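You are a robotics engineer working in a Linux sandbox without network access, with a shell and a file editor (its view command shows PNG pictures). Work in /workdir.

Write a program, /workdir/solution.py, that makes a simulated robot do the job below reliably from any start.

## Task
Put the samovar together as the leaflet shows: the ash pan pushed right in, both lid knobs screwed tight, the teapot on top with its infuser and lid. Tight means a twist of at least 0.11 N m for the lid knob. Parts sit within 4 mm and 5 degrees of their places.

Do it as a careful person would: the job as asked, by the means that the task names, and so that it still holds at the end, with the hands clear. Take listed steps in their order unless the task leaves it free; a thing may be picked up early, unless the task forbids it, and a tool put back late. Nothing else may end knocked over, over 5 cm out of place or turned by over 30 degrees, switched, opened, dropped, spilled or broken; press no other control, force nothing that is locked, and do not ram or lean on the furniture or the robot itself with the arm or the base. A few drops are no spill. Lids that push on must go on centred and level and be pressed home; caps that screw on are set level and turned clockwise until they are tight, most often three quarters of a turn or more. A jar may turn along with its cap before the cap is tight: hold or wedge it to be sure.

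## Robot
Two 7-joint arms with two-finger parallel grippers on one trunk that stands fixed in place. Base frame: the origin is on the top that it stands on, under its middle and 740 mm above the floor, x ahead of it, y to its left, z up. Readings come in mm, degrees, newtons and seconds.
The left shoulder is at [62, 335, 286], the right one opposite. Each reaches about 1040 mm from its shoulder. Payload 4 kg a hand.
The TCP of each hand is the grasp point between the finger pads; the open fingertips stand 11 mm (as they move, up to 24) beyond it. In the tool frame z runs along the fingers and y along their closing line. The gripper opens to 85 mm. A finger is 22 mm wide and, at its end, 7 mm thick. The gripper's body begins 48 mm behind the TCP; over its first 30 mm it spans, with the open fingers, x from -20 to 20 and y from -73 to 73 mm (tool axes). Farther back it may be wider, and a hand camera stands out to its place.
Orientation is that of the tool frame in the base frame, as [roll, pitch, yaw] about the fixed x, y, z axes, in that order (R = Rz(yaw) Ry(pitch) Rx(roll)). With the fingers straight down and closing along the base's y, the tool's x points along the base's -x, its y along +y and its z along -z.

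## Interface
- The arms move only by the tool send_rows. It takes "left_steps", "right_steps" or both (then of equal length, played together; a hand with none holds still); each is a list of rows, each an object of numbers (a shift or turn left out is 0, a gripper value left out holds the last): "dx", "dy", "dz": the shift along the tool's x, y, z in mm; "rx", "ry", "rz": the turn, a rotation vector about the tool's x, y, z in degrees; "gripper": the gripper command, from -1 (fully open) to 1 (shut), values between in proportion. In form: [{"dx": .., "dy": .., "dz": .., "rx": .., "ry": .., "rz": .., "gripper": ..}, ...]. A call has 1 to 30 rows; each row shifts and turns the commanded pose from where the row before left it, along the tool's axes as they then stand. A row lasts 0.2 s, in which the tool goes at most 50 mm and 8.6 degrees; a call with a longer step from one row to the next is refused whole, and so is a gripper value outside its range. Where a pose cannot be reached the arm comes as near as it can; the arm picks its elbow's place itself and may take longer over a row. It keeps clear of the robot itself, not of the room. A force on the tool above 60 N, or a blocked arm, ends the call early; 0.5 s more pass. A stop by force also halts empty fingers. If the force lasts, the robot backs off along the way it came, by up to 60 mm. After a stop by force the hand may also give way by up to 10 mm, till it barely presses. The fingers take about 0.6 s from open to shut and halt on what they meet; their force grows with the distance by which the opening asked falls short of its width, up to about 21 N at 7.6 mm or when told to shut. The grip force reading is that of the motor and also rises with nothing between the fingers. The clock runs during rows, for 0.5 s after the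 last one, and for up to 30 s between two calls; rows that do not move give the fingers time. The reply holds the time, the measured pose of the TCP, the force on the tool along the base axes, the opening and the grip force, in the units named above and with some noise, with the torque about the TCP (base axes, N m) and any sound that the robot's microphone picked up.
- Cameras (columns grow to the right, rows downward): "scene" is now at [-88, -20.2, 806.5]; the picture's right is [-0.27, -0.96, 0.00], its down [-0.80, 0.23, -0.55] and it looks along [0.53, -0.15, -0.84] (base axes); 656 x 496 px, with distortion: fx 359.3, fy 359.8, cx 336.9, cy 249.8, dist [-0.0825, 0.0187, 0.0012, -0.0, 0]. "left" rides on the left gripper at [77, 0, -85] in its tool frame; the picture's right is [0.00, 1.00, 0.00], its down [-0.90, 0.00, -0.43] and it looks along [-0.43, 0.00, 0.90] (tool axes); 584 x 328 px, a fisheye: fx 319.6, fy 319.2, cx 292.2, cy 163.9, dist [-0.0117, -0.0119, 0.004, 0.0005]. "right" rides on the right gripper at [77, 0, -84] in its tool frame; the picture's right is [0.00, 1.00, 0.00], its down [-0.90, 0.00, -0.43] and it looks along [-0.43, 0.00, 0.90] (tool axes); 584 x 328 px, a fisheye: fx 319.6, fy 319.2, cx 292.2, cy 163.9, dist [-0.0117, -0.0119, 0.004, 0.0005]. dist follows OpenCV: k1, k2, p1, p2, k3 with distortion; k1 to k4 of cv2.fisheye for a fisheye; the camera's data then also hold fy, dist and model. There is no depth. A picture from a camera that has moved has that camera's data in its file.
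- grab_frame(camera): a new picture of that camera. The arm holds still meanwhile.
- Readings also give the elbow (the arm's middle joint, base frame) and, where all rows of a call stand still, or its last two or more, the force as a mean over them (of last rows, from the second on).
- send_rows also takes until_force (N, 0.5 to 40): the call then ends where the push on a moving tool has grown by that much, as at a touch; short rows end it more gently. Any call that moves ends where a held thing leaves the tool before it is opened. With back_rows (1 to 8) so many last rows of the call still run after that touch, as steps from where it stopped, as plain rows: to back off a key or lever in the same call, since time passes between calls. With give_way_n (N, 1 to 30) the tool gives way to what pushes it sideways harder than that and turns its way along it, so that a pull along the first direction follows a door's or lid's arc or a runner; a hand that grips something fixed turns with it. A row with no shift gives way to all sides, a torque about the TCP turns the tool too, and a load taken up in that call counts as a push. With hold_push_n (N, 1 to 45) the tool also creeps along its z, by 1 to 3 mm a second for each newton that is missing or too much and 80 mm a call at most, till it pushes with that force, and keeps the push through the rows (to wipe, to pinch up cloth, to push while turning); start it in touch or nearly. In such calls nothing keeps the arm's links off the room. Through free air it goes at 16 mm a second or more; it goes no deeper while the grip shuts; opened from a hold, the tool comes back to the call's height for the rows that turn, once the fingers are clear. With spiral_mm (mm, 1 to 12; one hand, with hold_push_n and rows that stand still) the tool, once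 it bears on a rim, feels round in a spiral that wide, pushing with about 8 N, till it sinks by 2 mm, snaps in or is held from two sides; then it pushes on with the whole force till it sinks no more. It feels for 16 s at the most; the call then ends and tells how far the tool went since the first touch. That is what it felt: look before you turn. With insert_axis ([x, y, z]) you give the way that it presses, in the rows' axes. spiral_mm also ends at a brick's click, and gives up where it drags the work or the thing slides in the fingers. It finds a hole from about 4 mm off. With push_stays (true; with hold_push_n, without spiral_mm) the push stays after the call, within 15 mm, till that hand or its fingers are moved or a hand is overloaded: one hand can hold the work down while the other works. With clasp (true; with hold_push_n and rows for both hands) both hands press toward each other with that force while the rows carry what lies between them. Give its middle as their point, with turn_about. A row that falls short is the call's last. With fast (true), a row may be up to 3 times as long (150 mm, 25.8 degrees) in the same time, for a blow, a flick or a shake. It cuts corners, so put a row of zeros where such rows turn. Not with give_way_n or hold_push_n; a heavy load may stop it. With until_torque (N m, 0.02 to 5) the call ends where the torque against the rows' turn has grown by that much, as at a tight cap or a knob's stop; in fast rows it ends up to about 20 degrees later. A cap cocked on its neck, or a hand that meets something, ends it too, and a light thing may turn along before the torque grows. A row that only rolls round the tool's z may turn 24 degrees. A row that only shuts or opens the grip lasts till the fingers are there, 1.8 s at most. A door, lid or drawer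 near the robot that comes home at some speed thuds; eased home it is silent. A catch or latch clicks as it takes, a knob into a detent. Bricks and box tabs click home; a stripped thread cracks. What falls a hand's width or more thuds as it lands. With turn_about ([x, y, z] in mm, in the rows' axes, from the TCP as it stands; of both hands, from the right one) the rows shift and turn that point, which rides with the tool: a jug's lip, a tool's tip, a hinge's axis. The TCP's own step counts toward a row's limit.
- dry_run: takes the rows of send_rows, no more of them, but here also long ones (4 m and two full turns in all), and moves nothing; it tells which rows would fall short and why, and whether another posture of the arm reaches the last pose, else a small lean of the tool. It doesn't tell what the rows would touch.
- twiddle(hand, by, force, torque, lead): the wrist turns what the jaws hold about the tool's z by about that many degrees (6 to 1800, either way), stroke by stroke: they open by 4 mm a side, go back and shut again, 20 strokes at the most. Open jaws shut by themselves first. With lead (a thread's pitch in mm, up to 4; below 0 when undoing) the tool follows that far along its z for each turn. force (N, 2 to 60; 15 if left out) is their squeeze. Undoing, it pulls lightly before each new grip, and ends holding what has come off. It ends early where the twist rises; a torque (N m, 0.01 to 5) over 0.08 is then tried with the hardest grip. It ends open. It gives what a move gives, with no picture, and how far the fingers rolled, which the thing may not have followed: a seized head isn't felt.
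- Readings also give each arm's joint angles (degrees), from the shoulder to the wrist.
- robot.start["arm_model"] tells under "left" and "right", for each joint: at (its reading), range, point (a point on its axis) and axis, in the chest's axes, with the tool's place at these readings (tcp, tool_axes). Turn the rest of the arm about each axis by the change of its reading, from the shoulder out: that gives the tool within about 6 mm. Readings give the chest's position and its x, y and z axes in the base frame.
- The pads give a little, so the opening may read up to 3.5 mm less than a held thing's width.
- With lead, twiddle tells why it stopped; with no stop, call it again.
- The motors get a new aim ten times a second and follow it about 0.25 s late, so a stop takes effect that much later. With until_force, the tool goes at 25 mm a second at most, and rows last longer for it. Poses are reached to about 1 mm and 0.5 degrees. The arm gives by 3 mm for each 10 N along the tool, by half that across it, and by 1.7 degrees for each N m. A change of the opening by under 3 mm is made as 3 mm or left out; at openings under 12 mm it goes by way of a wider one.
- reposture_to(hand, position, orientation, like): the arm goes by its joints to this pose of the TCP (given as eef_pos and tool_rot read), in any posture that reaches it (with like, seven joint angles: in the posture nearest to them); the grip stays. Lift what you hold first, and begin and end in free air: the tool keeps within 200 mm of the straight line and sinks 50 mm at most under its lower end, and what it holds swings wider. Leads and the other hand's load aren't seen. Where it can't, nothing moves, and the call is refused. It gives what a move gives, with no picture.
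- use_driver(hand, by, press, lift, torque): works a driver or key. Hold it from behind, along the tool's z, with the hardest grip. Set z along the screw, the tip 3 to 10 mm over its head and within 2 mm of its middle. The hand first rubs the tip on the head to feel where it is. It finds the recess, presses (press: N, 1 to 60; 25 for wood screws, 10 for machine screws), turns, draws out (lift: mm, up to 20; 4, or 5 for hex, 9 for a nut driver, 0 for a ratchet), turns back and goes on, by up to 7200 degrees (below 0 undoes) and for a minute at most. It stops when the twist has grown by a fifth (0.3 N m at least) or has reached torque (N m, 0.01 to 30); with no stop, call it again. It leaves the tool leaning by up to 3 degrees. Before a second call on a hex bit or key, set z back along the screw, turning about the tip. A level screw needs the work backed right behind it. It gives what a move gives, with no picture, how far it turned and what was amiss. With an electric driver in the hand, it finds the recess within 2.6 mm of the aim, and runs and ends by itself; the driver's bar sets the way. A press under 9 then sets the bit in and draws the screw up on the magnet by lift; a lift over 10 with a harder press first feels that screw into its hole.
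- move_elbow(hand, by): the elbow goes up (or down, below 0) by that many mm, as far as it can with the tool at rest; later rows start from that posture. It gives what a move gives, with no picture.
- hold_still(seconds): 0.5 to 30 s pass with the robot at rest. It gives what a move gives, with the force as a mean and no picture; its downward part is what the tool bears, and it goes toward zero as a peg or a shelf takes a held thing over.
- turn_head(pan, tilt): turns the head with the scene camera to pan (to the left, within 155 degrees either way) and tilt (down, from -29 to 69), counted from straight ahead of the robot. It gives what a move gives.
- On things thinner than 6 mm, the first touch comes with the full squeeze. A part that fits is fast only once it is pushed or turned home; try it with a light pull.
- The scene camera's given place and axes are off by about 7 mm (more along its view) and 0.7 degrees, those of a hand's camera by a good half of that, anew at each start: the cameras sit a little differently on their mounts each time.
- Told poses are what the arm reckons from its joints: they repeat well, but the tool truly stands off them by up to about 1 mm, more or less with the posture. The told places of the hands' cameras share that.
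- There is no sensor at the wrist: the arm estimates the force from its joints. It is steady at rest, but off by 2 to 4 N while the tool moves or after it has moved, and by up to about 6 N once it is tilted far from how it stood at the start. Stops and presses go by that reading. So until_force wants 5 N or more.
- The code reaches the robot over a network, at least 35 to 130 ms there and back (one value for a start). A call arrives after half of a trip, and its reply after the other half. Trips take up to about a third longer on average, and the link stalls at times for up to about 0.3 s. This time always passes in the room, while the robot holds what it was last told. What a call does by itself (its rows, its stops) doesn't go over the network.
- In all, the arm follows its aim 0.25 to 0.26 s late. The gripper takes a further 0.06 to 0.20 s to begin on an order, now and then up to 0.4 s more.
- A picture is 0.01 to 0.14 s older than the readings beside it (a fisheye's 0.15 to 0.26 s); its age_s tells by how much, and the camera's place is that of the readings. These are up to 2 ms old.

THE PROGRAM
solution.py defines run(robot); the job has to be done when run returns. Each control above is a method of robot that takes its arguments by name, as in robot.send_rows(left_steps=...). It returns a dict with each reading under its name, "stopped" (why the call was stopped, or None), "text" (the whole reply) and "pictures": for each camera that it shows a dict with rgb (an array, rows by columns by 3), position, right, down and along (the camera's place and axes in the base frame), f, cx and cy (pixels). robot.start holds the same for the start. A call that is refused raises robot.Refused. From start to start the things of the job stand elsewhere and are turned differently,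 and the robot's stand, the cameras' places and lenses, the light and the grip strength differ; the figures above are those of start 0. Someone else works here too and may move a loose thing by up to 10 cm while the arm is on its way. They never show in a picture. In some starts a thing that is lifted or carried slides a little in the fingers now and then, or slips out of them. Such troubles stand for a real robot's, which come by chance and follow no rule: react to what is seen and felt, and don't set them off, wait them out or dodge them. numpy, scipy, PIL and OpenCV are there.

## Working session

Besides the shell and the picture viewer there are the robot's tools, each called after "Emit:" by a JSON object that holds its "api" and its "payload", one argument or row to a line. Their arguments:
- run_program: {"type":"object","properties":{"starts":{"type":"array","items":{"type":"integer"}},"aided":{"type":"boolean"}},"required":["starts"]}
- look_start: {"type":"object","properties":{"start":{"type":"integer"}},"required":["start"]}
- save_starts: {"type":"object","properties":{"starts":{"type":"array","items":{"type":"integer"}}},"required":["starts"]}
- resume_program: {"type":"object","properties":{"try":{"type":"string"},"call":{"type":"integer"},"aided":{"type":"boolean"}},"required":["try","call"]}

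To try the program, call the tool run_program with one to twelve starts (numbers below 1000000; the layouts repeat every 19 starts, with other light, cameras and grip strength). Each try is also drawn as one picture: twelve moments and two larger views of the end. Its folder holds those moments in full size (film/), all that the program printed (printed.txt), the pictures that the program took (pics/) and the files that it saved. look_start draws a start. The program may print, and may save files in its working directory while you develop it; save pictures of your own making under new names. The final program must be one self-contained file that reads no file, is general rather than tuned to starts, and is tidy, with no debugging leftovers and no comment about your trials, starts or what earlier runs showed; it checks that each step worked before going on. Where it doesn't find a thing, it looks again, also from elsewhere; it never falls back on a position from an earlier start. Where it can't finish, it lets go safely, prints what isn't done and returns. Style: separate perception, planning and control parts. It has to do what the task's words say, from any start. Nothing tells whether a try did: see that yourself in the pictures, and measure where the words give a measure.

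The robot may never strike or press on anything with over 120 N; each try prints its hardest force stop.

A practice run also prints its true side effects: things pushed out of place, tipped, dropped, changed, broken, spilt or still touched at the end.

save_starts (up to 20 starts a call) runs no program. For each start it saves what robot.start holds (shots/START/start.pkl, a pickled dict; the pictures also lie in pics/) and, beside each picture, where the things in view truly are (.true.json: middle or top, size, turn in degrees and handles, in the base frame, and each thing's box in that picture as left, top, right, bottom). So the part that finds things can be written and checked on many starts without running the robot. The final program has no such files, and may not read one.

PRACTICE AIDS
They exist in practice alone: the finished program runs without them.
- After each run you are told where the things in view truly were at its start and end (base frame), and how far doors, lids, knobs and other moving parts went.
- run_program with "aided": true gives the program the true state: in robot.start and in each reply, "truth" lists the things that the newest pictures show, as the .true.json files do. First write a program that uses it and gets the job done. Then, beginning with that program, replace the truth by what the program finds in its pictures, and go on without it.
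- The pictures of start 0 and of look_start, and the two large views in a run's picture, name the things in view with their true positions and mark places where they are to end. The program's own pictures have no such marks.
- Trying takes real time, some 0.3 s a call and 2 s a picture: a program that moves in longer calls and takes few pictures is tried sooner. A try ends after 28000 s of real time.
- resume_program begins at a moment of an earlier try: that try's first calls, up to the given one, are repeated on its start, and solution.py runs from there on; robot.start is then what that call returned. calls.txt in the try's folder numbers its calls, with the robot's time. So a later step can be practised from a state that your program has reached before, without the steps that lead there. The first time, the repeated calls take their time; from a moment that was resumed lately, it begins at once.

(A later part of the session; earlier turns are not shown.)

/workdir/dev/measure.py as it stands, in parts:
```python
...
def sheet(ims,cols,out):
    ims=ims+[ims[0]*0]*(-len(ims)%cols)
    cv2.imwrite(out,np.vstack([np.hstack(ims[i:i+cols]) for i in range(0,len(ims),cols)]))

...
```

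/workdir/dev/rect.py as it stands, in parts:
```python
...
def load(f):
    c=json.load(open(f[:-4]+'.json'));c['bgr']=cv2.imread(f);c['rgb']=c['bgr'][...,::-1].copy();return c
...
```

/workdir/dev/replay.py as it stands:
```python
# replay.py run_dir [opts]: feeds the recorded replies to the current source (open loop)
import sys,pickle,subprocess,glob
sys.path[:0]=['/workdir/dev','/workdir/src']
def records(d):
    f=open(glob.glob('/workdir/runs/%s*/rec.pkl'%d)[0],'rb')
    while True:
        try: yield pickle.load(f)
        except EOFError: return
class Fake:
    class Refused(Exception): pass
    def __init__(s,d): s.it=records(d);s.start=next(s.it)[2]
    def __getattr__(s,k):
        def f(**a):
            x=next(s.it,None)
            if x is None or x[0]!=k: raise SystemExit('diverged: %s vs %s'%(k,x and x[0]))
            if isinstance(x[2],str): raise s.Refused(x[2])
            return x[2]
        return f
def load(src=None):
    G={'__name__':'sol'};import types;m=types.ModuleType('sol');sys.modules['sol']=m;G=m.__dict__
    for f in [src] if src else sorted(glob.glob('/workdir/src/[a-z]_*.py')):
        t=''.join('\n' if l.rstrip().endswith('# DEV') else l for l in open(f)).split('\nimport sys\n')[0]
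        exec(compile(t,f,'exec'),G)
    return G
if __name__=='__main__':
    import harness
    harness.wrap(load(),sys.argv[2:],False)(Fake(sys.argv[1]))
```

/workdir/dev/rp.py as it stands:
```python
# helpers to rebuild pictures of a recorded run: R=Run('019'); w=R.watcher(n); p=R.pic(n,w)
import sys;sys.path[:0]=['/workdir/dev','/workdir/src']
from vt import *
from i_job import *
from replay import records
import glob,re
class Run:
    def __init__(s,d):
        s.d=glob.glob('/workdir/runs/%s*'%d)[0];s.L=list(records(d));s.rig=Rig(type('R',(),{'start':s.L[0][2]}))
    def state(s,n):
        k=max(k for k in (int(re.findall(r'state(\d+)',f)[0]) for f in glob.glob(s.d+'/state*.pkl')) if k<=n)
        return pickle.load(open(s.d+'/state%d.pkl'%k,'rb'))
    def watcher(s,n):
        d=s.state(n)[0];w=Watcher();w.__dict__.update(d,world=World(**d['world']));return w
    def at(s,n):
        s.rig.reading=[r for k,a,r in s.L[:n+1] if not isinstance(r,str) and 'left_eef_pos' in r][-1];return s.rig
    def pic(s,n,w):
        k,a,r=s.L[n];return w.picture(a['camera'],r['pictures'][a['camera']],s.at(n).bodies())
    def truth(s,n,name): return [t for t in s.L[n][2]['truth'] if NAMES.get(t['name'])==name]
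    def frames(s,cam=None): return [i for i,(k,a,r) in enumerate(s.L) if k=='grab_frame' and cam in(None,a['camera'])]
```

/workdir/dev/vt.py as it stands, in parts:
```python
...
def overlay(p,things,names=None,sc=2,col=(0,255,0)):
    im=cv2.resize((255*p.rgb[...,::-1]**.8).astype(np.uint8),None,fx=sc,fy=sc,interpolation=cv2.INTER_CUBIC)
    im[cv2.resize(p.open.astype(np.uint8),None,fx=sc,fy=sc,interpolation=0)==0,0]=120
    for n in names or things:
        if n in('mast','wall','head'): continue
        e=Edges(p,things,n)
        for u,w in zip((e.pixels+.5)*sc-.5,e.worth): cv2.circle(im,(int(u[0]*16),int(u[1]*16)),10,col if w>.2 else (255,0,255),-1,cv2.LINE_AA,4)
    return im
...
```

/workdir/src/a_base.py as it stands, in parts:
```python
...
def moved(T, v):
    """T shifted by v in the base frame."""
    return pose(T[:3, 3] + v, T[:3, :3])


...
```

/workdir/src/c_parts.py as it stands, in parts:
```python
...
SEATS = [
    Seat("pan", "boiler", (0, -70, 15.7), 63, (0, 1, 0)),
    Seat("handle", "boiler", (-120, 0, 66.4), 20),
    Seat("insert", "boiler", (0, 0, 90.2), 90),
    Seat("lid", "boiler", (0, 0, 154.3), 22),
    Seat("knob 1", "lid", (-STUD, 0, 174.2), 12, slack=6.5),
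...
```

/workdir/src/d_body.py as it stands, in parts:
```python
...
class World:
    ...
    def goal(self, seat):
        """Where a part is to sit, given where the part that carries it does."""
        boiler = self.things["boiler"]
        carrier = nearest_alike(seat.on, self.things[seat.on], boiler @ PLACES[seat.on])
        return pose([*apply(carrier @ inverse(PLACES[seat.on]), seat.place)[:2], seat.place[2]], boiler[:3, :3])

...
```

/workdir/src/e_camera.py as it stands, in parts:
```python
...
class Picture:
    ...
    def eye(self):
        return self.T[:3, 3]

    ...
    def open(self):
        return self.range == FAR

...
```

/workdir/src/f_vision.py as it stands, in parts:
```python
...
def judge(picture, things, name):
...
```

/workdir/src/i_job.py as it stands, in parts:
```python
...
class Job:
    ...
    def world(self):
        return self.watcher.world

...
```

```bash
cd /workdir; W=170 dev/log 020_start2 23 345 | grep -v "\] send\|LOOK AT\|STATE\|measure\|repo\|in fingers" | cut -c1-170
```

```text
[24 t74] mount scene [1.42 4.45 -6.76 -0.18 -0.53 -0.49]
[24 t74] room [1320. 872.] drawings 8.8 [379. 510.] <leaflet [-0.3 3.1 3.9] yaw 1.0 tilt 0.0/0> <boiler est-true [1.1 -0.2 0.] yaw -0.1 tilt 0.0/0>
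[24 t74] review scene changed ['block new', 'teapot new', 'pan new', 'ring new', 'insert new', 'potlid new', 'knob 1 new', 'handle new', 'infuser new', 'knob 2 new'] miss
[24 t74] review left changed ['infuser 7'] missing []
[24 t74] mount scene [4.49 -2.16 -3.13 -0.71 -0.78 -0.19]
[24 t74] review scene changed ['teapot new', 'potlid new', 'handle new', 'infuser new'] missing []
[25 t74] SHUNT left [0. 0. 0. -0. 0. -25.]
[28 t95] samovar moved [0.7 -0.83 -0.3] 0.95/0.89/0.96 <boiler [2. -0.3 0.] yaw -0.4 tilt 0.0/0>
[45 t121] sight samovar scene True 1.00/0.80/0.89 <boiler [0.4 -0.4 0.] yaw 0.5 tilt 0.0/0>
[48 t127] sight samovar left True 0.98/0.87/0.93 <boiler [2.2 -1.6 -0.] yaw 0.8 tilt 0.0/0>
[49 t127] TAKE pan right table [515. 99.] lean 0 w 14 cost 17 [34. 61. -0. 42. 0. 77. 153.] [43. 53. -0. 60. 0. 66. 77.]
[74 t166] TAKE pan right seat lean 45 w 14 cost 60 [12. 62. -11. 64. -37. 69. 120.] [-1. 39. -16. 122. -58. 43. 148.]
[90 t187] samovar moved [-0.31 0.78 -0.51] 0.28/0.89/0.93 <boiler [1.6 -0.6 -0.] yaw 0.3 tilt 0.0/0>
[94 t193] samovar moved [0.29 -0.52 0.18] 0.92/0.86/0.95 <boiler [2.1 -1.2 -0.] yaw 0.4 tilt 0.0/0>
[99 t200] samovar moved [-0.91 1.53 0.] 0.17/0.94/0.83 <boiler [0.7 -0. -0.] yaw 0.4 tilt 0.0/0>
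[106 t213] pan short 0.9
[113 t219] samovar moved [-0.16 -0.1 0.55] 0.38/0.89/0.93 <boiler [0. -0.4 -0.] yaw -0.0 tilt 0.0/0>
[113 t219] inspect pan True off [0.21 -0.87 -0.7 1.23 -0.05 -0.46] 0.36/0.74/0.97 0.42/0.73/0.96 <pan [-0.2 0. 0.1] yaw -0.5 tilt 1.2/0>
[114 t219] TAKE handle left seat lean 15 w 29.3 cost 38 [75. 47. -0. 72. 9. 48. -32.] [82. 10. 0. 129. 21. 46. -116.]
[132 t253] samovar moved [0.32 -1.03 -0.18] 0.35/0.85/0.93 <boiler [0.6 -1.2 -0.] yaw -0.2 tilt 0.0/0>
[134 t255] samovar moved [0.09 0.21 0.03] 0.33/0.83/0.96 <boiler [0.6 -1. -0.] yaw -0.2 tilt 0.0/0>
[138 t260] inserted handle short -0.2
[143 t264] samovar moved [0.07 -0.72 0.09] 0.30/0.74/0.94 <boiler [1. -1.7 -0.] yaw -0.1 tilt 0.0/0>
[143 t264] inspect handle True off [-0.2 1.59 -0.75 1.01 0.15 -0.88] 0.98/0.74/0.92 1.00/0.66/0.88 <handle [-0.3 0.1 -1.3] yaw -1.0 tilt 1.0/0>
[144 t264] TAKE insert left seat lean 0 w 45 cost 17 [40. 35. -0. 80. 0. 65. -115.] [43. 1. 0. 103. -0. 76. -106.]
[159 t282] samovar moved [-0.05 1. 0.59] 0.80/0.89/0.92 <boiler [0.7 -1.2 -0.] yaw 0.5 tilt 0.0/0>
[161 t284] samovar moved [0.2 -0.41 0.01] 0.79/0.91/0.93 <boiler [1.1 -1.5 -0.] yaw 0.5 tilt 0.0/0>
[165 t292] inserted insert short -0.3
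[170 t296] samovar moved [0.44 0.04 0.21] 0.85/0.85/0.93 <boiler [1.5 -1.5 -0.] yaw 0.7 tilt 0.0/0>
[170 t296] inspect insert True off [0.1 0.19 -0.22 0.17 -0.04 -0.] 0.77/0.90/0.89 0.82/0.86/0.84 <insert [1.1 -0.1 -0.] yaw - tilt 0.2/0>
[171 t296] TAKE lid left seat lean 0 w 55.3 cost 10 [83. 31. -0. 105. 0. 44. -45.] [43. 6. 0. 114. -0. 60. -62.]
[187 t317] samovar moved [-0.17 -0.48 -0.41] 0.12/0.69/0.93 <boiler [1.4 -1.7 -0.] yaw 0.3 tilt 0.0/0>
[189 t319] samovar moved [0. 0. -0.] 0.07/0.65/0.91 <boiler [1.4 -1.7 -0.] yaw 0.3 tilt 0.0/0>
[193 t324] inserted lid short 0.0
[198 t328] samovar moved [0. 0. -0.] 0.04/0.75/0.82 <boiler [1.4 -1.7 -0.] yaw 0.3 tilt 0.0/0>
[198 t328] inspect lid True off [0.1 -0.17 -0.83 -0.08 0.02 0.1] 0.90/0.84/0.92 0.95/0.81/0.87 <lid [1.2 -0.8 -0.8] yaw 0.4 tilt 0.1/0>
[199 t328] TAKE knob 1 right table [464. -58.] lean 45 w 21.4 cost 63 [15. 72. -10. 41. -0. 111. -14.] [5. 61. -23. 66. -14. 85. 133.]
[227 t375] TAKE knob 1 right seat lean 0 w 21.4 cost 9 [35. 35. -0. 96. 0. 49. 130.] [67. 24. 0. 87. -0. 69. 132.]
[242 t393] samovar moved [-0.69 0.35 -0.54] 0.55/0.81/0.86 <lid [0.9 -0.9 0.] yaw 0.1 tilt 0.0/0>
[246 t397] samovar moved [-0.17 0.52 0.16] 0.52/0.85/0.85 <lid [0.6 -0.4 0.] yaw 0.4 tilt 0.0/0>
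[248 t401] inserted knob 1 short 4.0
[249 t465] twiddle [239.7 101.6 213.3] [82. 26. 22. 92. -11. 63. -149.] {'stopped': None, 'time_s': 464.6, 'fingers rolled': 1030.0, 'strokes': 6}
[250 t486] twiddle [239. 103. 213.] [61. 27. -10. 90. 4. 63. -35.] {'stopped': 'the twist at the wrist rose to the torque asked for', 'time_s': 486.5, 'fingers rolled': 4
[255 t490] samovar moved [1.99 3.6 2.69] 0.71/0.86/0.96 <lid [0.6 -1.1 0.] yaw 2.1 tilt 0.0/0>
[255 t490] inspect knob 1 True off [-0.98 1.86 -0.33 0.02 -1.34 -0.] 1.00/0.74/0.76 1.00/0.59/0.76 <knob 1 [-0.4 -0.5 -1.7] yaw - tilt 1.3/0>
[256 t490] TAKE knob 2 right table [191. -121.] lean 45 w 21.4 cost 50 [-2. 58. 0. 74. -12. 92. -12.] [19. 47. -28. 109. -2. 69. 150.]
[280 t523] TAKE knob 2 left seat lean 0 w 21.4 cost 20 [76. 34. -0. 98. 0. 48. 89.] [34. 8. 0. 109. -0. 63. 95.]
[297 t549] samovar moved [0.04 0.01 -0.96] 0.75/0.83/0.90 <lid [0.4 -1. 0.] yaw 0.5 tilt 0.0/0>
[301 t564] samovar moved [-0.09 -0.11 0.46] 0.82/0.87/0.95 <lid [0. -1. 0.] yaw 0.9 tilt 0.0/0>
[303 t568] inserted knob 2 short 4.1
[304 t632] twiddle [341. 141.7 215.4] [-4. 15. -45. 113. 12. 56. 147.] {'stopped': None, 'time_s': 631.6, 'fingers rolled': 1030.0, 'strokes': 6}
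[305 t646] twiddle [341.7 139.4 214.8] [-8. 17. -52. 112. 16. 57. 130.] {'stopped': 'the twist at the wrist rose to the torque asked for', 'time_s': 645.5, 'fingers rolle
[310 t649] samovar moved [-1.46 -1.78 -0.11] 0.74/0.86/0.96 <lid [0.3 -1.3 0.] yaw -1.2 tilt 0.0/0>
[310 t649] inspect knob 2 True off [0.42 0.56 1.59 0.12 0.37 0.] 1.00/0.83/0.63 1.00/0.80/0.55 <knob 2 [-0. -1. 0.2] yaw - tilt 0.4/0>
[311 t649] TAKE ring left seat lean 0 w 57.6 cost 9 [4. 33. -0. 103. 0. 44. 146.] [43. 5. 0. 114. -0. 61. 147.]
[326 t669] samovar moved [0.87 -0.19 -0.59] 0.76/0.93/0.96 <insert [0.3 -2.2 0.2] yaw - tilt 0.0/0>
[328 t671] samovar moved [0.01 -0.01 -0.13] 0.70/0.99/0.94 <insert [0.3 -2.2 0.1] yaw - tilt 0.0/0>
[330 t675] inserted ring short 0.1
[335 t678] samovar moved [2.04 -0.9 -4.82] 0.76/0.76/0.92 <insert [2.6 -2.3 -0.1] yaw - tilt 0.0/0>
[335 t678] inspect ring True off [-2.27 0.49 0.09 0.15 0.25 0.] 0.99/0.72/0.57 1.00/0.74/0.70 <ring [0.4 -0.3 0.1] yaw - tilt 0.3/0>
[336 t678] TAKE teapot left seat lean 0 w 51.6 cost 12 [-10. 43. -0. 70. 0. 67. 143.] [43. 1. 0. 103. -0. 76. 107.]
teapot: the teapot lies otherwise than planned
[340 t683] TAKE teapot left seat lean 0 w 51.6 cost 11 [-9. 43. -0. 70. 0. 67. 143.] [43. 1. 0. 103. -0. 76. -73.]
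```

```bash
cd /workdir; W=170 dev/log 020_start11 23 450 | grep -v "\] send\|LOOK AT\|STATE\|measure\|repo\|in fingers" | cut -c1-170
```

```text
[23 t71] mount right [-4.9 -4.62 -7.89 -0.4 -0.35 -0.03] [np.float64(0.76), np.float64(0.78), np.float64(0.83), np.float64(0.73)] <boiler [-0.6 -0.4 -0.] yaw -0.2 tilt 0.
[25 t77] mount scene [5.12 3.77 -9.12 -0.84 0.37 -0.02]
[25 t77] room [1304. 864.] drawings 8.3 [278. 521.] <leaflet [4.1 -15.2 3.9] yaw 3.0 tilt 0.0/0> <boiler est-true [-0.6 -0.4 -0.] yaw -0.2 tilt 0.0/0>
[25 t77] review scene changed ['block new', 'teapot new', 'ring new', 'pan new', 'potlid new', 'insert new', 'handle new', 'infuser new', 'knob 1 new', 'knob 2 new'] miss
[25 t77] mount scene [6.92 4.76 -6.31 -0.79 0.26 -0.1]
[25 t77] review scene changed ['lid new', 'teapot new', 'potlid new'] missing []
[26 t77] TAKE pan left seat lean -30 w 14 cost 62 [32. 60. 0. 55. 15. 91. 27.] [2. 46. 0. 84. -24. 71. -38.]
[40 t116] samovar moved [0.48 -0.89 0.32] 0.18/0.87/0.91 <boiler [-0.2 0.8 -0.] yaw 0.1 tilt 0.0/0>
[44 t122] samovar moved [-0.03 0.85 -0.93] 0.94/0.78/0.94 <boiler [-1.2 -0.4 -0.] yaw -0.8 tilt 0.0/0>
[49 t129] samovar moved [0. 0. 0.] 0.03/0.81/0.67 <boiler [-1.2 -0.4 -0.] yaw -0.8 tilt 0.0/0>
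[56 t142] pan short 0.3
[63 t149] samovar moved [-0.52 0.29 0.78] 0.34/0.85/0.89 <boiler [-1. 0.6 -0.] yaw -0.0 tilt 0.0/0>
[63 t149] inspect pan True off [-0.4 -0.98 -0.14 0.08 -0.43 -0.29] 0.53/0.66/0.97 0.70/0.69/0.95 <pan [-0.7 -0.4 -0.5] yaw 0.7 tilt 0.4/0>
[64 t149] TAKE handle left seat lean 0 w 29.3 cost 20 [58. 38. -0. 87. 0. 55. -47.] [40. 38. -0. 78. 0. 63. 1.]
[81 t176] samovar moved [-0.21 -0.23 -0.04] 0.23/0.87/0.96 <boiler [-0.7 0.7 -0.] yaw -0.0 tilt 0.0/0>
[83 t177] samovar moved [-0.03 -0.05 0.02] 0.19/0.87/0.98 <boiler [-0.6 0.7 -0.] yaw -0.0 tilt 0.0/0>
[87 t183] inserted handle short -0.3
[92 t187] samovar moved [0.01 0.02 -0.01] 0.48/0.87/0.97 <boiler [-0.6 0.7 -0.] yaw -0.0 tilt 0.0/0>
[92 t187] inspect handle True off [0.71 -0.32 -0.97 -0.49 -1.2 -1.39] 0.94/0.74/0.92 0.96/0.79/0.91 <handle [0. 0.7 -1.5] yaw -1.4 tilt 1.3/0>
[93 t187] TAKE insert right seat lean 0 w 45 cost 25 [76. 29. 0. 91. -0. 61. 89.] [50. 28. 0. 68. -0. 85. 89.]
[111 t216] samovar moved [-0.31 0.65 -0.5] 0.80/0.83/0.94 <boiler [-1.1 -0.3 -0.] yaw -0.5 tilt 0.0/0>
[113 t218] samovar moved [-0.44 -0.49 0.39] 0.78/0.82/0.95 <boiler [-0.2 -0. -0.] yaw -0.1 tilt 0.0/0>
insert: the insert does not go in
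[178 t299] TAKE insert right seat lean 0 w 45 cost 14 [47. 10. 0. 120. -0. 50. 88.] [50. 28. 0. 68. -0. 85. 89.]
[193 t316] samovar moved [0.01 0.52 -0.19] 0.81/0.81/0.95 <boiler [-0.7 -0.5 -0.] yaw -0.3 tilt 0.0/0>
[195 t318] samovar moved [0.36 0.18 0.01] 0.80/0.83/0.95 <boiler [-1.1 -0.4 -0.] yaw -0.3 tilt 0.0/0>
[199 t327] inserted insert short -0.3
[204 t331] samovar moved [0.57 0.25 -0.18] 0.87/0.75/0.94 <boiler [-1.7 -0.3 -0.] yaw -0.5 tilt 0.0/0>
[204 t331] inspect insert True off [0.76 -1.14 -0.07 -0.46 -0.24 -0.] 0.77/0.81/0.98 0.81/0.80/0.94 <insert [-0.3 0.4 0.1] yaw - tilt 0.5/0>
[205 t331] TAKE lid left seat lean 0 w 55.3 cost 20 [84. 35. -0. 97. 0. 48. 88.] [40. 19. 0. 96. -0. 65. 107.]
[224 t360] samovar moved [-0.92 -3.16 0.38] 0.10/0.85/0.56 <boiler [1.2 1.7 -0.] yaw -0.1 tilt 0.0/0>
[226 t362] samovar moved [0. 0. -0.] 0.06/0.66/0.62 <boiler [1.2 1.7 -0.] yaw -0.1 tilt 0.0/0>
[230 t368] inserted lid short -0.2
[235 t372] samovar moved [0. 0. -0.] 0.06/0.52/0.69 <boiler [1.2 1.7 -0.] yaw -0.1 tilt 0.0/0>
[235 t372] inspect lid True off [0.03 0.8 -0.72 0.03 -0.04 -0.69] 0.88/0.86/0.89 0.95/0.89/0.89 <lid [0. 0.7 -0.7] yaw 0.2 tilt 0.1/0>
[236 t372] TAKE knob 1 left table [256. -100.] lean 90 w 21.4 cost 59 [48. 54. -0. 59. 0. 67. -114.] [65. 36. -0. 98. 0. 46. -65.]
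[261 t420] TAKE knob 1 left table [266. -100.] lean 45 w 21.4 cost 46 [42. 64. 0. 59. -28. 93. -34.] [40. 58. -12. 70. -22. 85. 140.]
[285 t454] TAKE knob 1 left seat lean 0 w 21.4 cost 8 [66. 34. -0. 98. 0. 48. 144.] [40. 26. 0. 84. -0. 71. 152.]
[300 t471] samovar moved [-0.04 0.34 -1.02] 0.75/0.88/0.92 <lid [-0.4 0.6 0.] yaw -0.5 tilt 0.0/0>
[304 t489] samovar moved [0.09 -0.36 -0.09] 0.74/0.91/0.94 <lid [-0.2 1.1 0.] yaw 0.1 tilt 0.0/0>
[306 t493] inserted knob 1 short 4.0
[307 t556] twiddle [426.4 24. 215.] [9. 38. -54. 86. 32. 72. 132.] {'stopped': None, 'time_s': 556.2, 'fingers rolled': 1030.0, 'strokes': 6}
[308 t570] twiddle [425.2 23. 214.7] [11. 36. -50. 87. 30. 71. 120.] {'stopped': 'the twist at the wrist rose to the torque asked for', 'time_s': 569.7, 'fingers rolled':
[313 t573] samovar moved [1.27 2.86 1.22] 0.77/0.88/0.92 <lid [-1.3 1.1 0.] yaw 1.3 tilt 0.0/0>
[313 t573] inspect knob 1 True off [-0.94 1.35 1.05 0.34 0.39 -0.] 1.00/0.79/0.74 1.00/0.78/0.69 <knob 1 [-0.8 -0.3 -0.3] yaw - tilt 0.5/0>
[314 t573] TAKE knob 2 left table [200. -125.] lean 90 w 32.8 cost 124 [64. 56. -0. 50. 0. 73. 80.] [73. 36. -0. 98. 0. 46. 77.]
[336 t602] TAKE knob 2 right table [218. -125.] lean 60 w 21.4 cost 85 [84. 32. 0. 119. 20. 55. 20.] [4. 60. -35. 100. -3. 77. 144.]
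[362 t643] TAKE knob 2 left seat lean 0 w 21.4 cost 19 [73. 35. -0. 96. 0. 49. 92.] [40. 11. 0. 105. -0. 64. 92.]
[379 t668] samovar moved [-0.53 -0.93 0.06] 0.81/0.90/0.85 <lid [-0.3 1.3 0.] yaw 1.2 tilt 0.0/0>
[383 t684] samovar moved [0.11 0.23 -0.14] 0.52/0.85/0.84 <lid [-0.2 0.9 0.] yaw 0.6 tilt 0.0/0>
[385 t688] inserted knob 2 short 3.7
[386 t751] twiddle [344. 97. 214.4] [-3. 24. -56. 107. 22. 61. 138.] {'stopped': None, 'time_s': 751.4, 'fingers rolled': 1030.0, 'strokes': 6}
[387 t765] twiddle [344.4 97.5 213.7] [-1. 23. -54. 107. 21. 61. 127.] {'stopped': 'the twist at the wrist rose to the torque asked for', 'time_s': 765.1, 'fingers rolled
[392 t769] samovar moved [-0.45 0.17 -0.32] 0.80/0.92/0.84 <lid [-0.7 -0.6 0.] yaw 1.3 tilt 0.0/0>
[392 t769] inspect knob 2 True off [-0.07 -1.82 0.31 -0.02 -0.88 -0.] 1.00/0.74/0.58 1.00/0.82/0.57 <knob 2 [-0.3 0.2 -1.1] yaw - tilt 0.9/0>
[393 t769] TAKE ring right seat lean 0 w 57.6 cost 16 [68. 42. -0. 84. 0. 54. 97.] [50. 30. 0. 78. -0. 72. 103.]
[412 t796] samovar moved [-0.24 0.1 0.17] 0.76/0.84/0.96 <insert [0.1 0.6 0.2] yaw - tilt 0.0/0>
[414 t798] samovar moved [-0.46 0.06 -0.25] 0.67/0.90/0.94 <insert [0.6 -0.7 0.2] yaw - tilt 0.0/0>
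[416 t802] inserted ring short 0.2
[421 t806] samovar moved [0.45 -0.03 -0.23] 0.73/0.88/0.98 <insert [0.3 -0.4 0.2] yaw - tilt 0.0/0>
[421 t806] inspect ring True off [0.42 0.48 0.43 0.45 -0.42 -0.] 0.96/0.66/0.53 0.97/0.76/0.64 <ring [-1.3 -0.5 0.5] yaw - tilt 0.6/0>
[422 t806] TAKE teapot left seat lean 0 w 51.6 cost 15 [-11. 40. 0. 77. -0. 63. 83.] [40. 16. 0. 85. -0. 79. 32.]
[438 t830] samovar moved [0.43 -1.64 -0.18] 0.49/0.80/0.73 <ring [-0.7 1. 0.] yaw - tilt 0.0/0>
[440 t833] samovar moved [0.46 0.15 0.17] 0.48/0.57/0.74 <ring [-1.2 1.2 -0.] yaw - tilt 0.0/0>
[442 t836] inserted teapot short -0.2
teapot: the samovar is not where it was
[449 t844] sight samovar scene False 0.00/0.00/0.00 <boiler [-0.5 1.4 -0.] yaw -0.7 tilt 0.0/0>
teapot: the samovar is nowhere to be seen
[450 t844] sight samovar scene False 0.00/0.00/0.00 <boiler [-0.5 1.4 -0.] yaw -0.7 tilt 0.0/0>
teapot: the samovar is nowhere to be seen
```

```bash
cd /workdir; W=170 dev/log 020_start11 106 135 | cut -c1-170; W=170 dev/log 020_start2 345 362 | cut -c1-170; cat > /tmp/t3.py <<'E'
from rp import *
ims=[]
R=Run('020_start11')
for n in (440,445,447,449):
    if R.L[n][0]!='grab_frame': print(n,R.L[n][0]);continue
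    w=R.watcher(n);p=R.pic(n,w);th=dict(w.world.things);th['teapot']=w.world.goal(SEATS[7])
    if n==440: th['teapot']=moved(th['teapot'],12*Z)
    ims.append(overlay(p,th,['boiler']+w.world.fitted+['teapot'],1.5));print(n,[(k,judge(p,th,k)) for k in ('boiler','lid')])
sheet(ims,2)
E
dev/py /tmp/t3.py
```

```text
[106 t209] in fingers insert [0.4 -0.24 -0.32 -0.22 -0.06 -0.] px 0.32 0.96/0.88/0.98 op 44.9 <insert [-0.1 -0.7 0.] yaw - tilt 0.1/0>
[111 t216] in fingers insert [0.36 0.01 -0.53 -0.24 -0.21 0.] px 0.49 0.96/0.73/0.94 op 44.9 <insert [-0.2 -0.5 0.] yaw - tilt 0.4/1>
[111 t216] samovar moved [-0.31 0.65 -0.5] 0.80/0.83/0.94 <boiler [-1.1 -0.3 -0.] yaw -0.5 tilt 0.0/0>
[112 t218] send right at [384.4 59.3 301.1] err [-0.2 -0.1 -0.2] F [-0.2 -1.2 -1.9] op 44.9 
[113 t218] in fingers insert [-0.19 0.16 -1.54 -0.16 3.19 0.] px 2.45 0.96/0.67/0.93 op 44.9 <insert [-0.9 -0.6 -1.] yaw - tilt 0.1/0>
[113 t218] samovar moved [-0.44 -0.49 0.39] 0.78/0.82/0.95 <boiler [-0.2 -0. -0.] yaw -0.1 tilt 0.0/0>
[114 t219] send right at [383.9 59.3 297.2] err [-0.1 -0.7 0.2] F [0.9 -1.4 -1.8] op 44.9 
[115 t221] send right at [383.4 60.2 293.9] err [-0.6 0.2 5.9] F [-0.2 -1.7 -0.8] op 44.9 STOP
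[116 t223] send right at [383.6 59.9 293.9] err [-0.4 -0.1 5.9] F [0. -2.2 -0.3] op 44.9 STOP
[118 t224] send right at [385.4 59.9 296.9] err [0.1 -0.1 -0.1] F [0.2 -2.5 -1.4] op 44.9 
[119 t226] send right at [385.1 60. 294.1] err [-0.2 -0. 6.1] F [0.4 -2.3 -0.3] op 44.9 STOP
[120 t228] send right at [384.9 60. 294.] err [-0.4 -0. 6.] F [0.3 -2.4 -0.1] op 44.9 STOP
[122 t230] send right at [383.5 59.9 297.1] err [0.8 -0.1 0.1] F [0.3 -1. -0.9] op 44.9 
[123 t231] send right at [382.7 60.4 293.7] err [-0. 0.4 5.7] F [0.5 -1.1 0.2] op 44.9 STOP
[124 t233] send right at [382.7 60.5 293.7] err [-0. 0.5 5.7] F [0.6 -1.1 -0.3] op 44.9 STOP
[126 t234] send right at [385.6 61.2 296.7] err [0.9 0.1 -0.3] F [0.5 -1.2 0.2] op 44.9 
[127 t236] send right at [385.1 60.8 294.2] err [0.4 -0.3 6.2] F [-0.2 -0.9 0.7] op 44.9 STOP
[128 t238] send right at [384.8 60.7 294.1] err [0.1 -0.4 6.1] F [0. -1. 0.6] op 44.9 STOP
[130 t240] send right at [383.3 59. 297.6] err [-0.1 0.1 0.6] F [-0.1 -0.4 -0.8] op 44.9 
[131 t241] send right at [383.3 59.3 294.2] err [-0.1 0.4 6.2] F [0.4 -0.3 0.4] op 44.9 STOP
[132 t243] send right at [382.9 59.1 294.2] err [-0.5 0.2 6.2] F [-0.1 -1.3 0.] op 44.9 STOP
[134 t245] send right at [384.5 61. 296.9] err [1.1 -0.1 -0.1] F [0. -1.5 -2.2] op 44.9 
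[135 t246] send right at [384.4 61. 293.7] err [1. -0.1 5.7] F [-0.3 -1.7 -0.1] op 44.9 STOP
[345 t689] send left at [628.5 423.1 109.6] err [-0.4 -0.1 -0.4] F [-2.1 0.1 0.9] op 65.5 
[346 t689] measure teapot [629.5 423.7 35.7] 1.00/0.84/0.98 1.00/0.81/0.97 <teapot [1.5 -0.3 -0.3] yaw -0.6 tilt 0.0/0>
[348 t692] send left at [628.3 423.1 81.8] err [-0.3 -0. -0.2] F [-0.6 -0.2 -0.8] op 65.5 
[350 t693] in fingers teapot [-0.29 -0.03 0.57 0.15 0.94 0.18] px 0.62 0.92/0.81/0.97 op 50.0 <teapot [0.4 -0.2 -0.3] yaw -0.4 tilt 0.0/0>
[357 t710] in fingers teapot [0.47 0.1 -2.29 -0.15 -0.01 0.02] px 1.91 0.92/0.75/0.95 op 50.0 <teapot [0.7 0.1 0.3] yaw 0.3 tilt 0.2/0>
teapot: the samovar is not where it was
[359 t713] send left at [289.8 120. 360.3] err [-0.5 0.3 0.2] F [-0.9 0.5 -1.4] op 50.0 
440 [('boiler', Verdict(share=0.04552845528455285, edges=np.float64(0.6068056815334314), colours=np.float32(0.90130883))), ('lid', Verdict(share=0.47283406754772395, edges=np.float64(0.7529452773088539), colours=np.float32(0.7198142)))]
445 [('boiler', Verdict(share=0.050488599348534204, edges=np.float64(0.6240678418301195), colours=np.float32(0.89509535))), ('lid', Verdict(share=0.4684287812041116, edges=np.float64(0.8190837025844611), colours=np.float32(0.7420457)))]
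447 [('boiler', Verdict(share=0.05601317957166392, edges=np.float64(0.6124517811024008), colours=np.float32(0.9102572))), ('lid', Verdict(share=0.46577380952380953, edges=np.float64(0.7752089020510756), colours=np.float32(0.68270826)))]
449 [('boiler', Verdict(share=0.4684385382059801, edges=np.float64(0.7328579345587254), colours=np.float32(0.91797894))), ('lid', Verdict(share=0.695852534562212, edges=np.float64(0.7449280895961015), colours=np.float32(0.939806)))]
```

View /tmp/m.png

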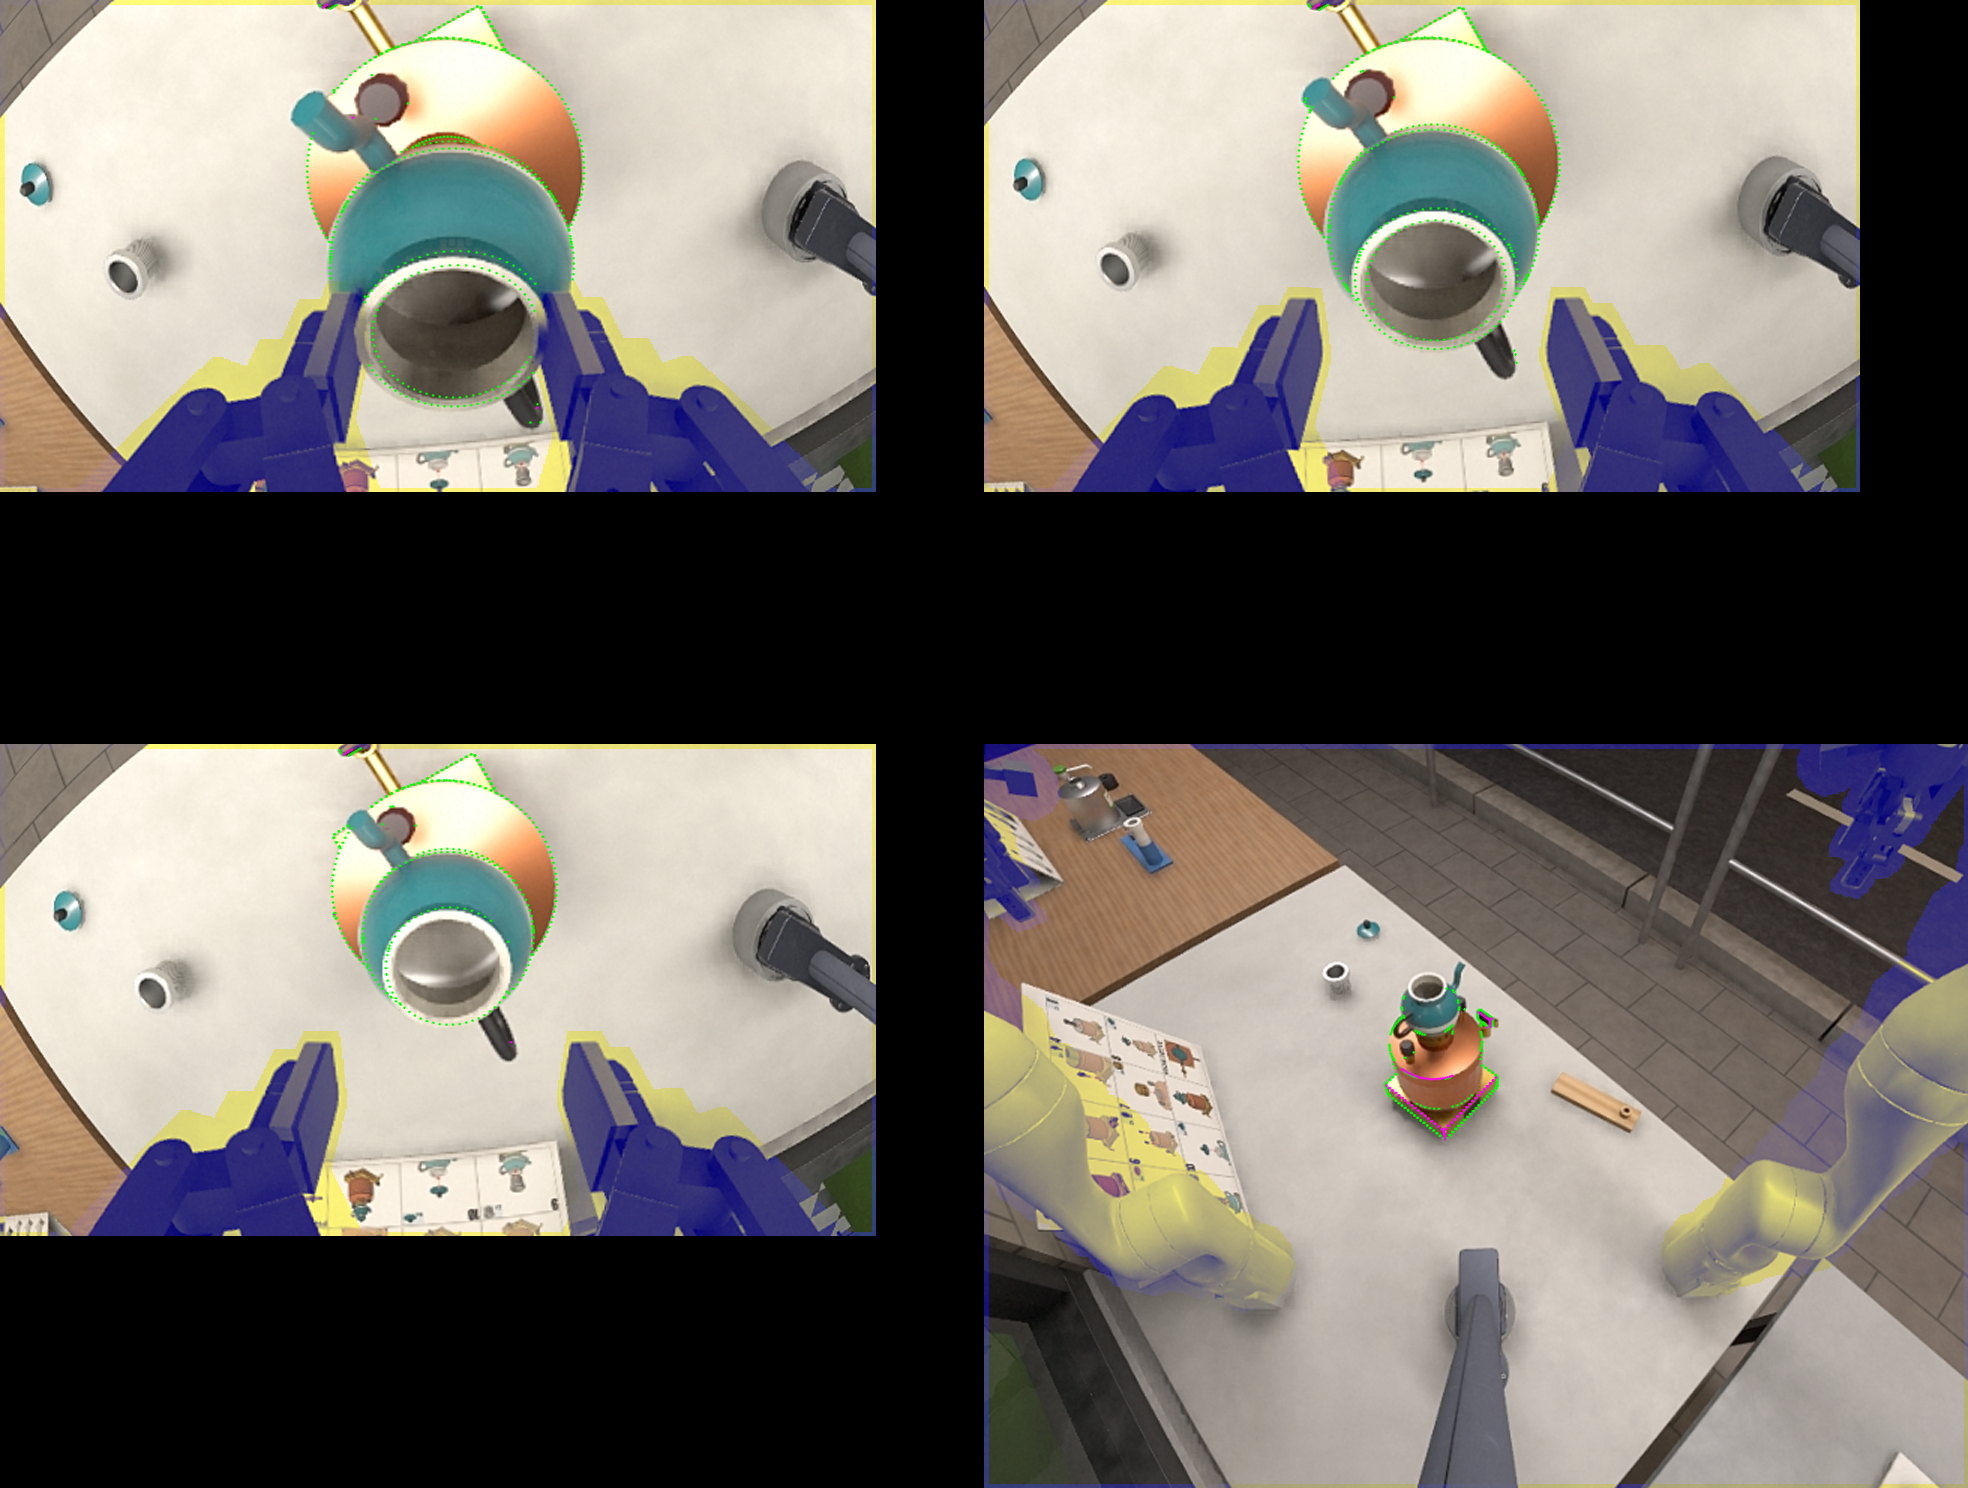

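```bash
cd /workdir; cat > /tmp/t4.py <<'E'
from rp import *
for d in ('020_start11','020_start2'):
  for f in sorted(glob.glob('/workdir/runs/%s/state*.pkl'%d),key=lambda f:int(re.findall(r'state(\d+)',f)[0]))[-5:]:
    T=pickle.load(open(f,'rb'))[0]['world']['things']['boiler'];print(f[-14:],np.abs(T[:3,:3]@T[:3,:3].T-np.eye(3)).max())
E
dev/py /tmp/t4.py
```

```text
1/state313.pkl 1.1113199005485797e-07
1/state335.pkl 1.1113199005485797e-07
1/state361.pkl 1.1113199005485797e-07
1/state392.pkl 3.000559396060254e-06
1/state421.pkl 8.101194359444452e-05
2/state255.pkl 1.3979262870611464e-05
2/state279.pkl 1.3979262870611464e-05
2/state310.pkl 0.0003760381936886992
2/state335.pkl 0.009775903371986305
2/state339.pkl 0.009775903371986305
```

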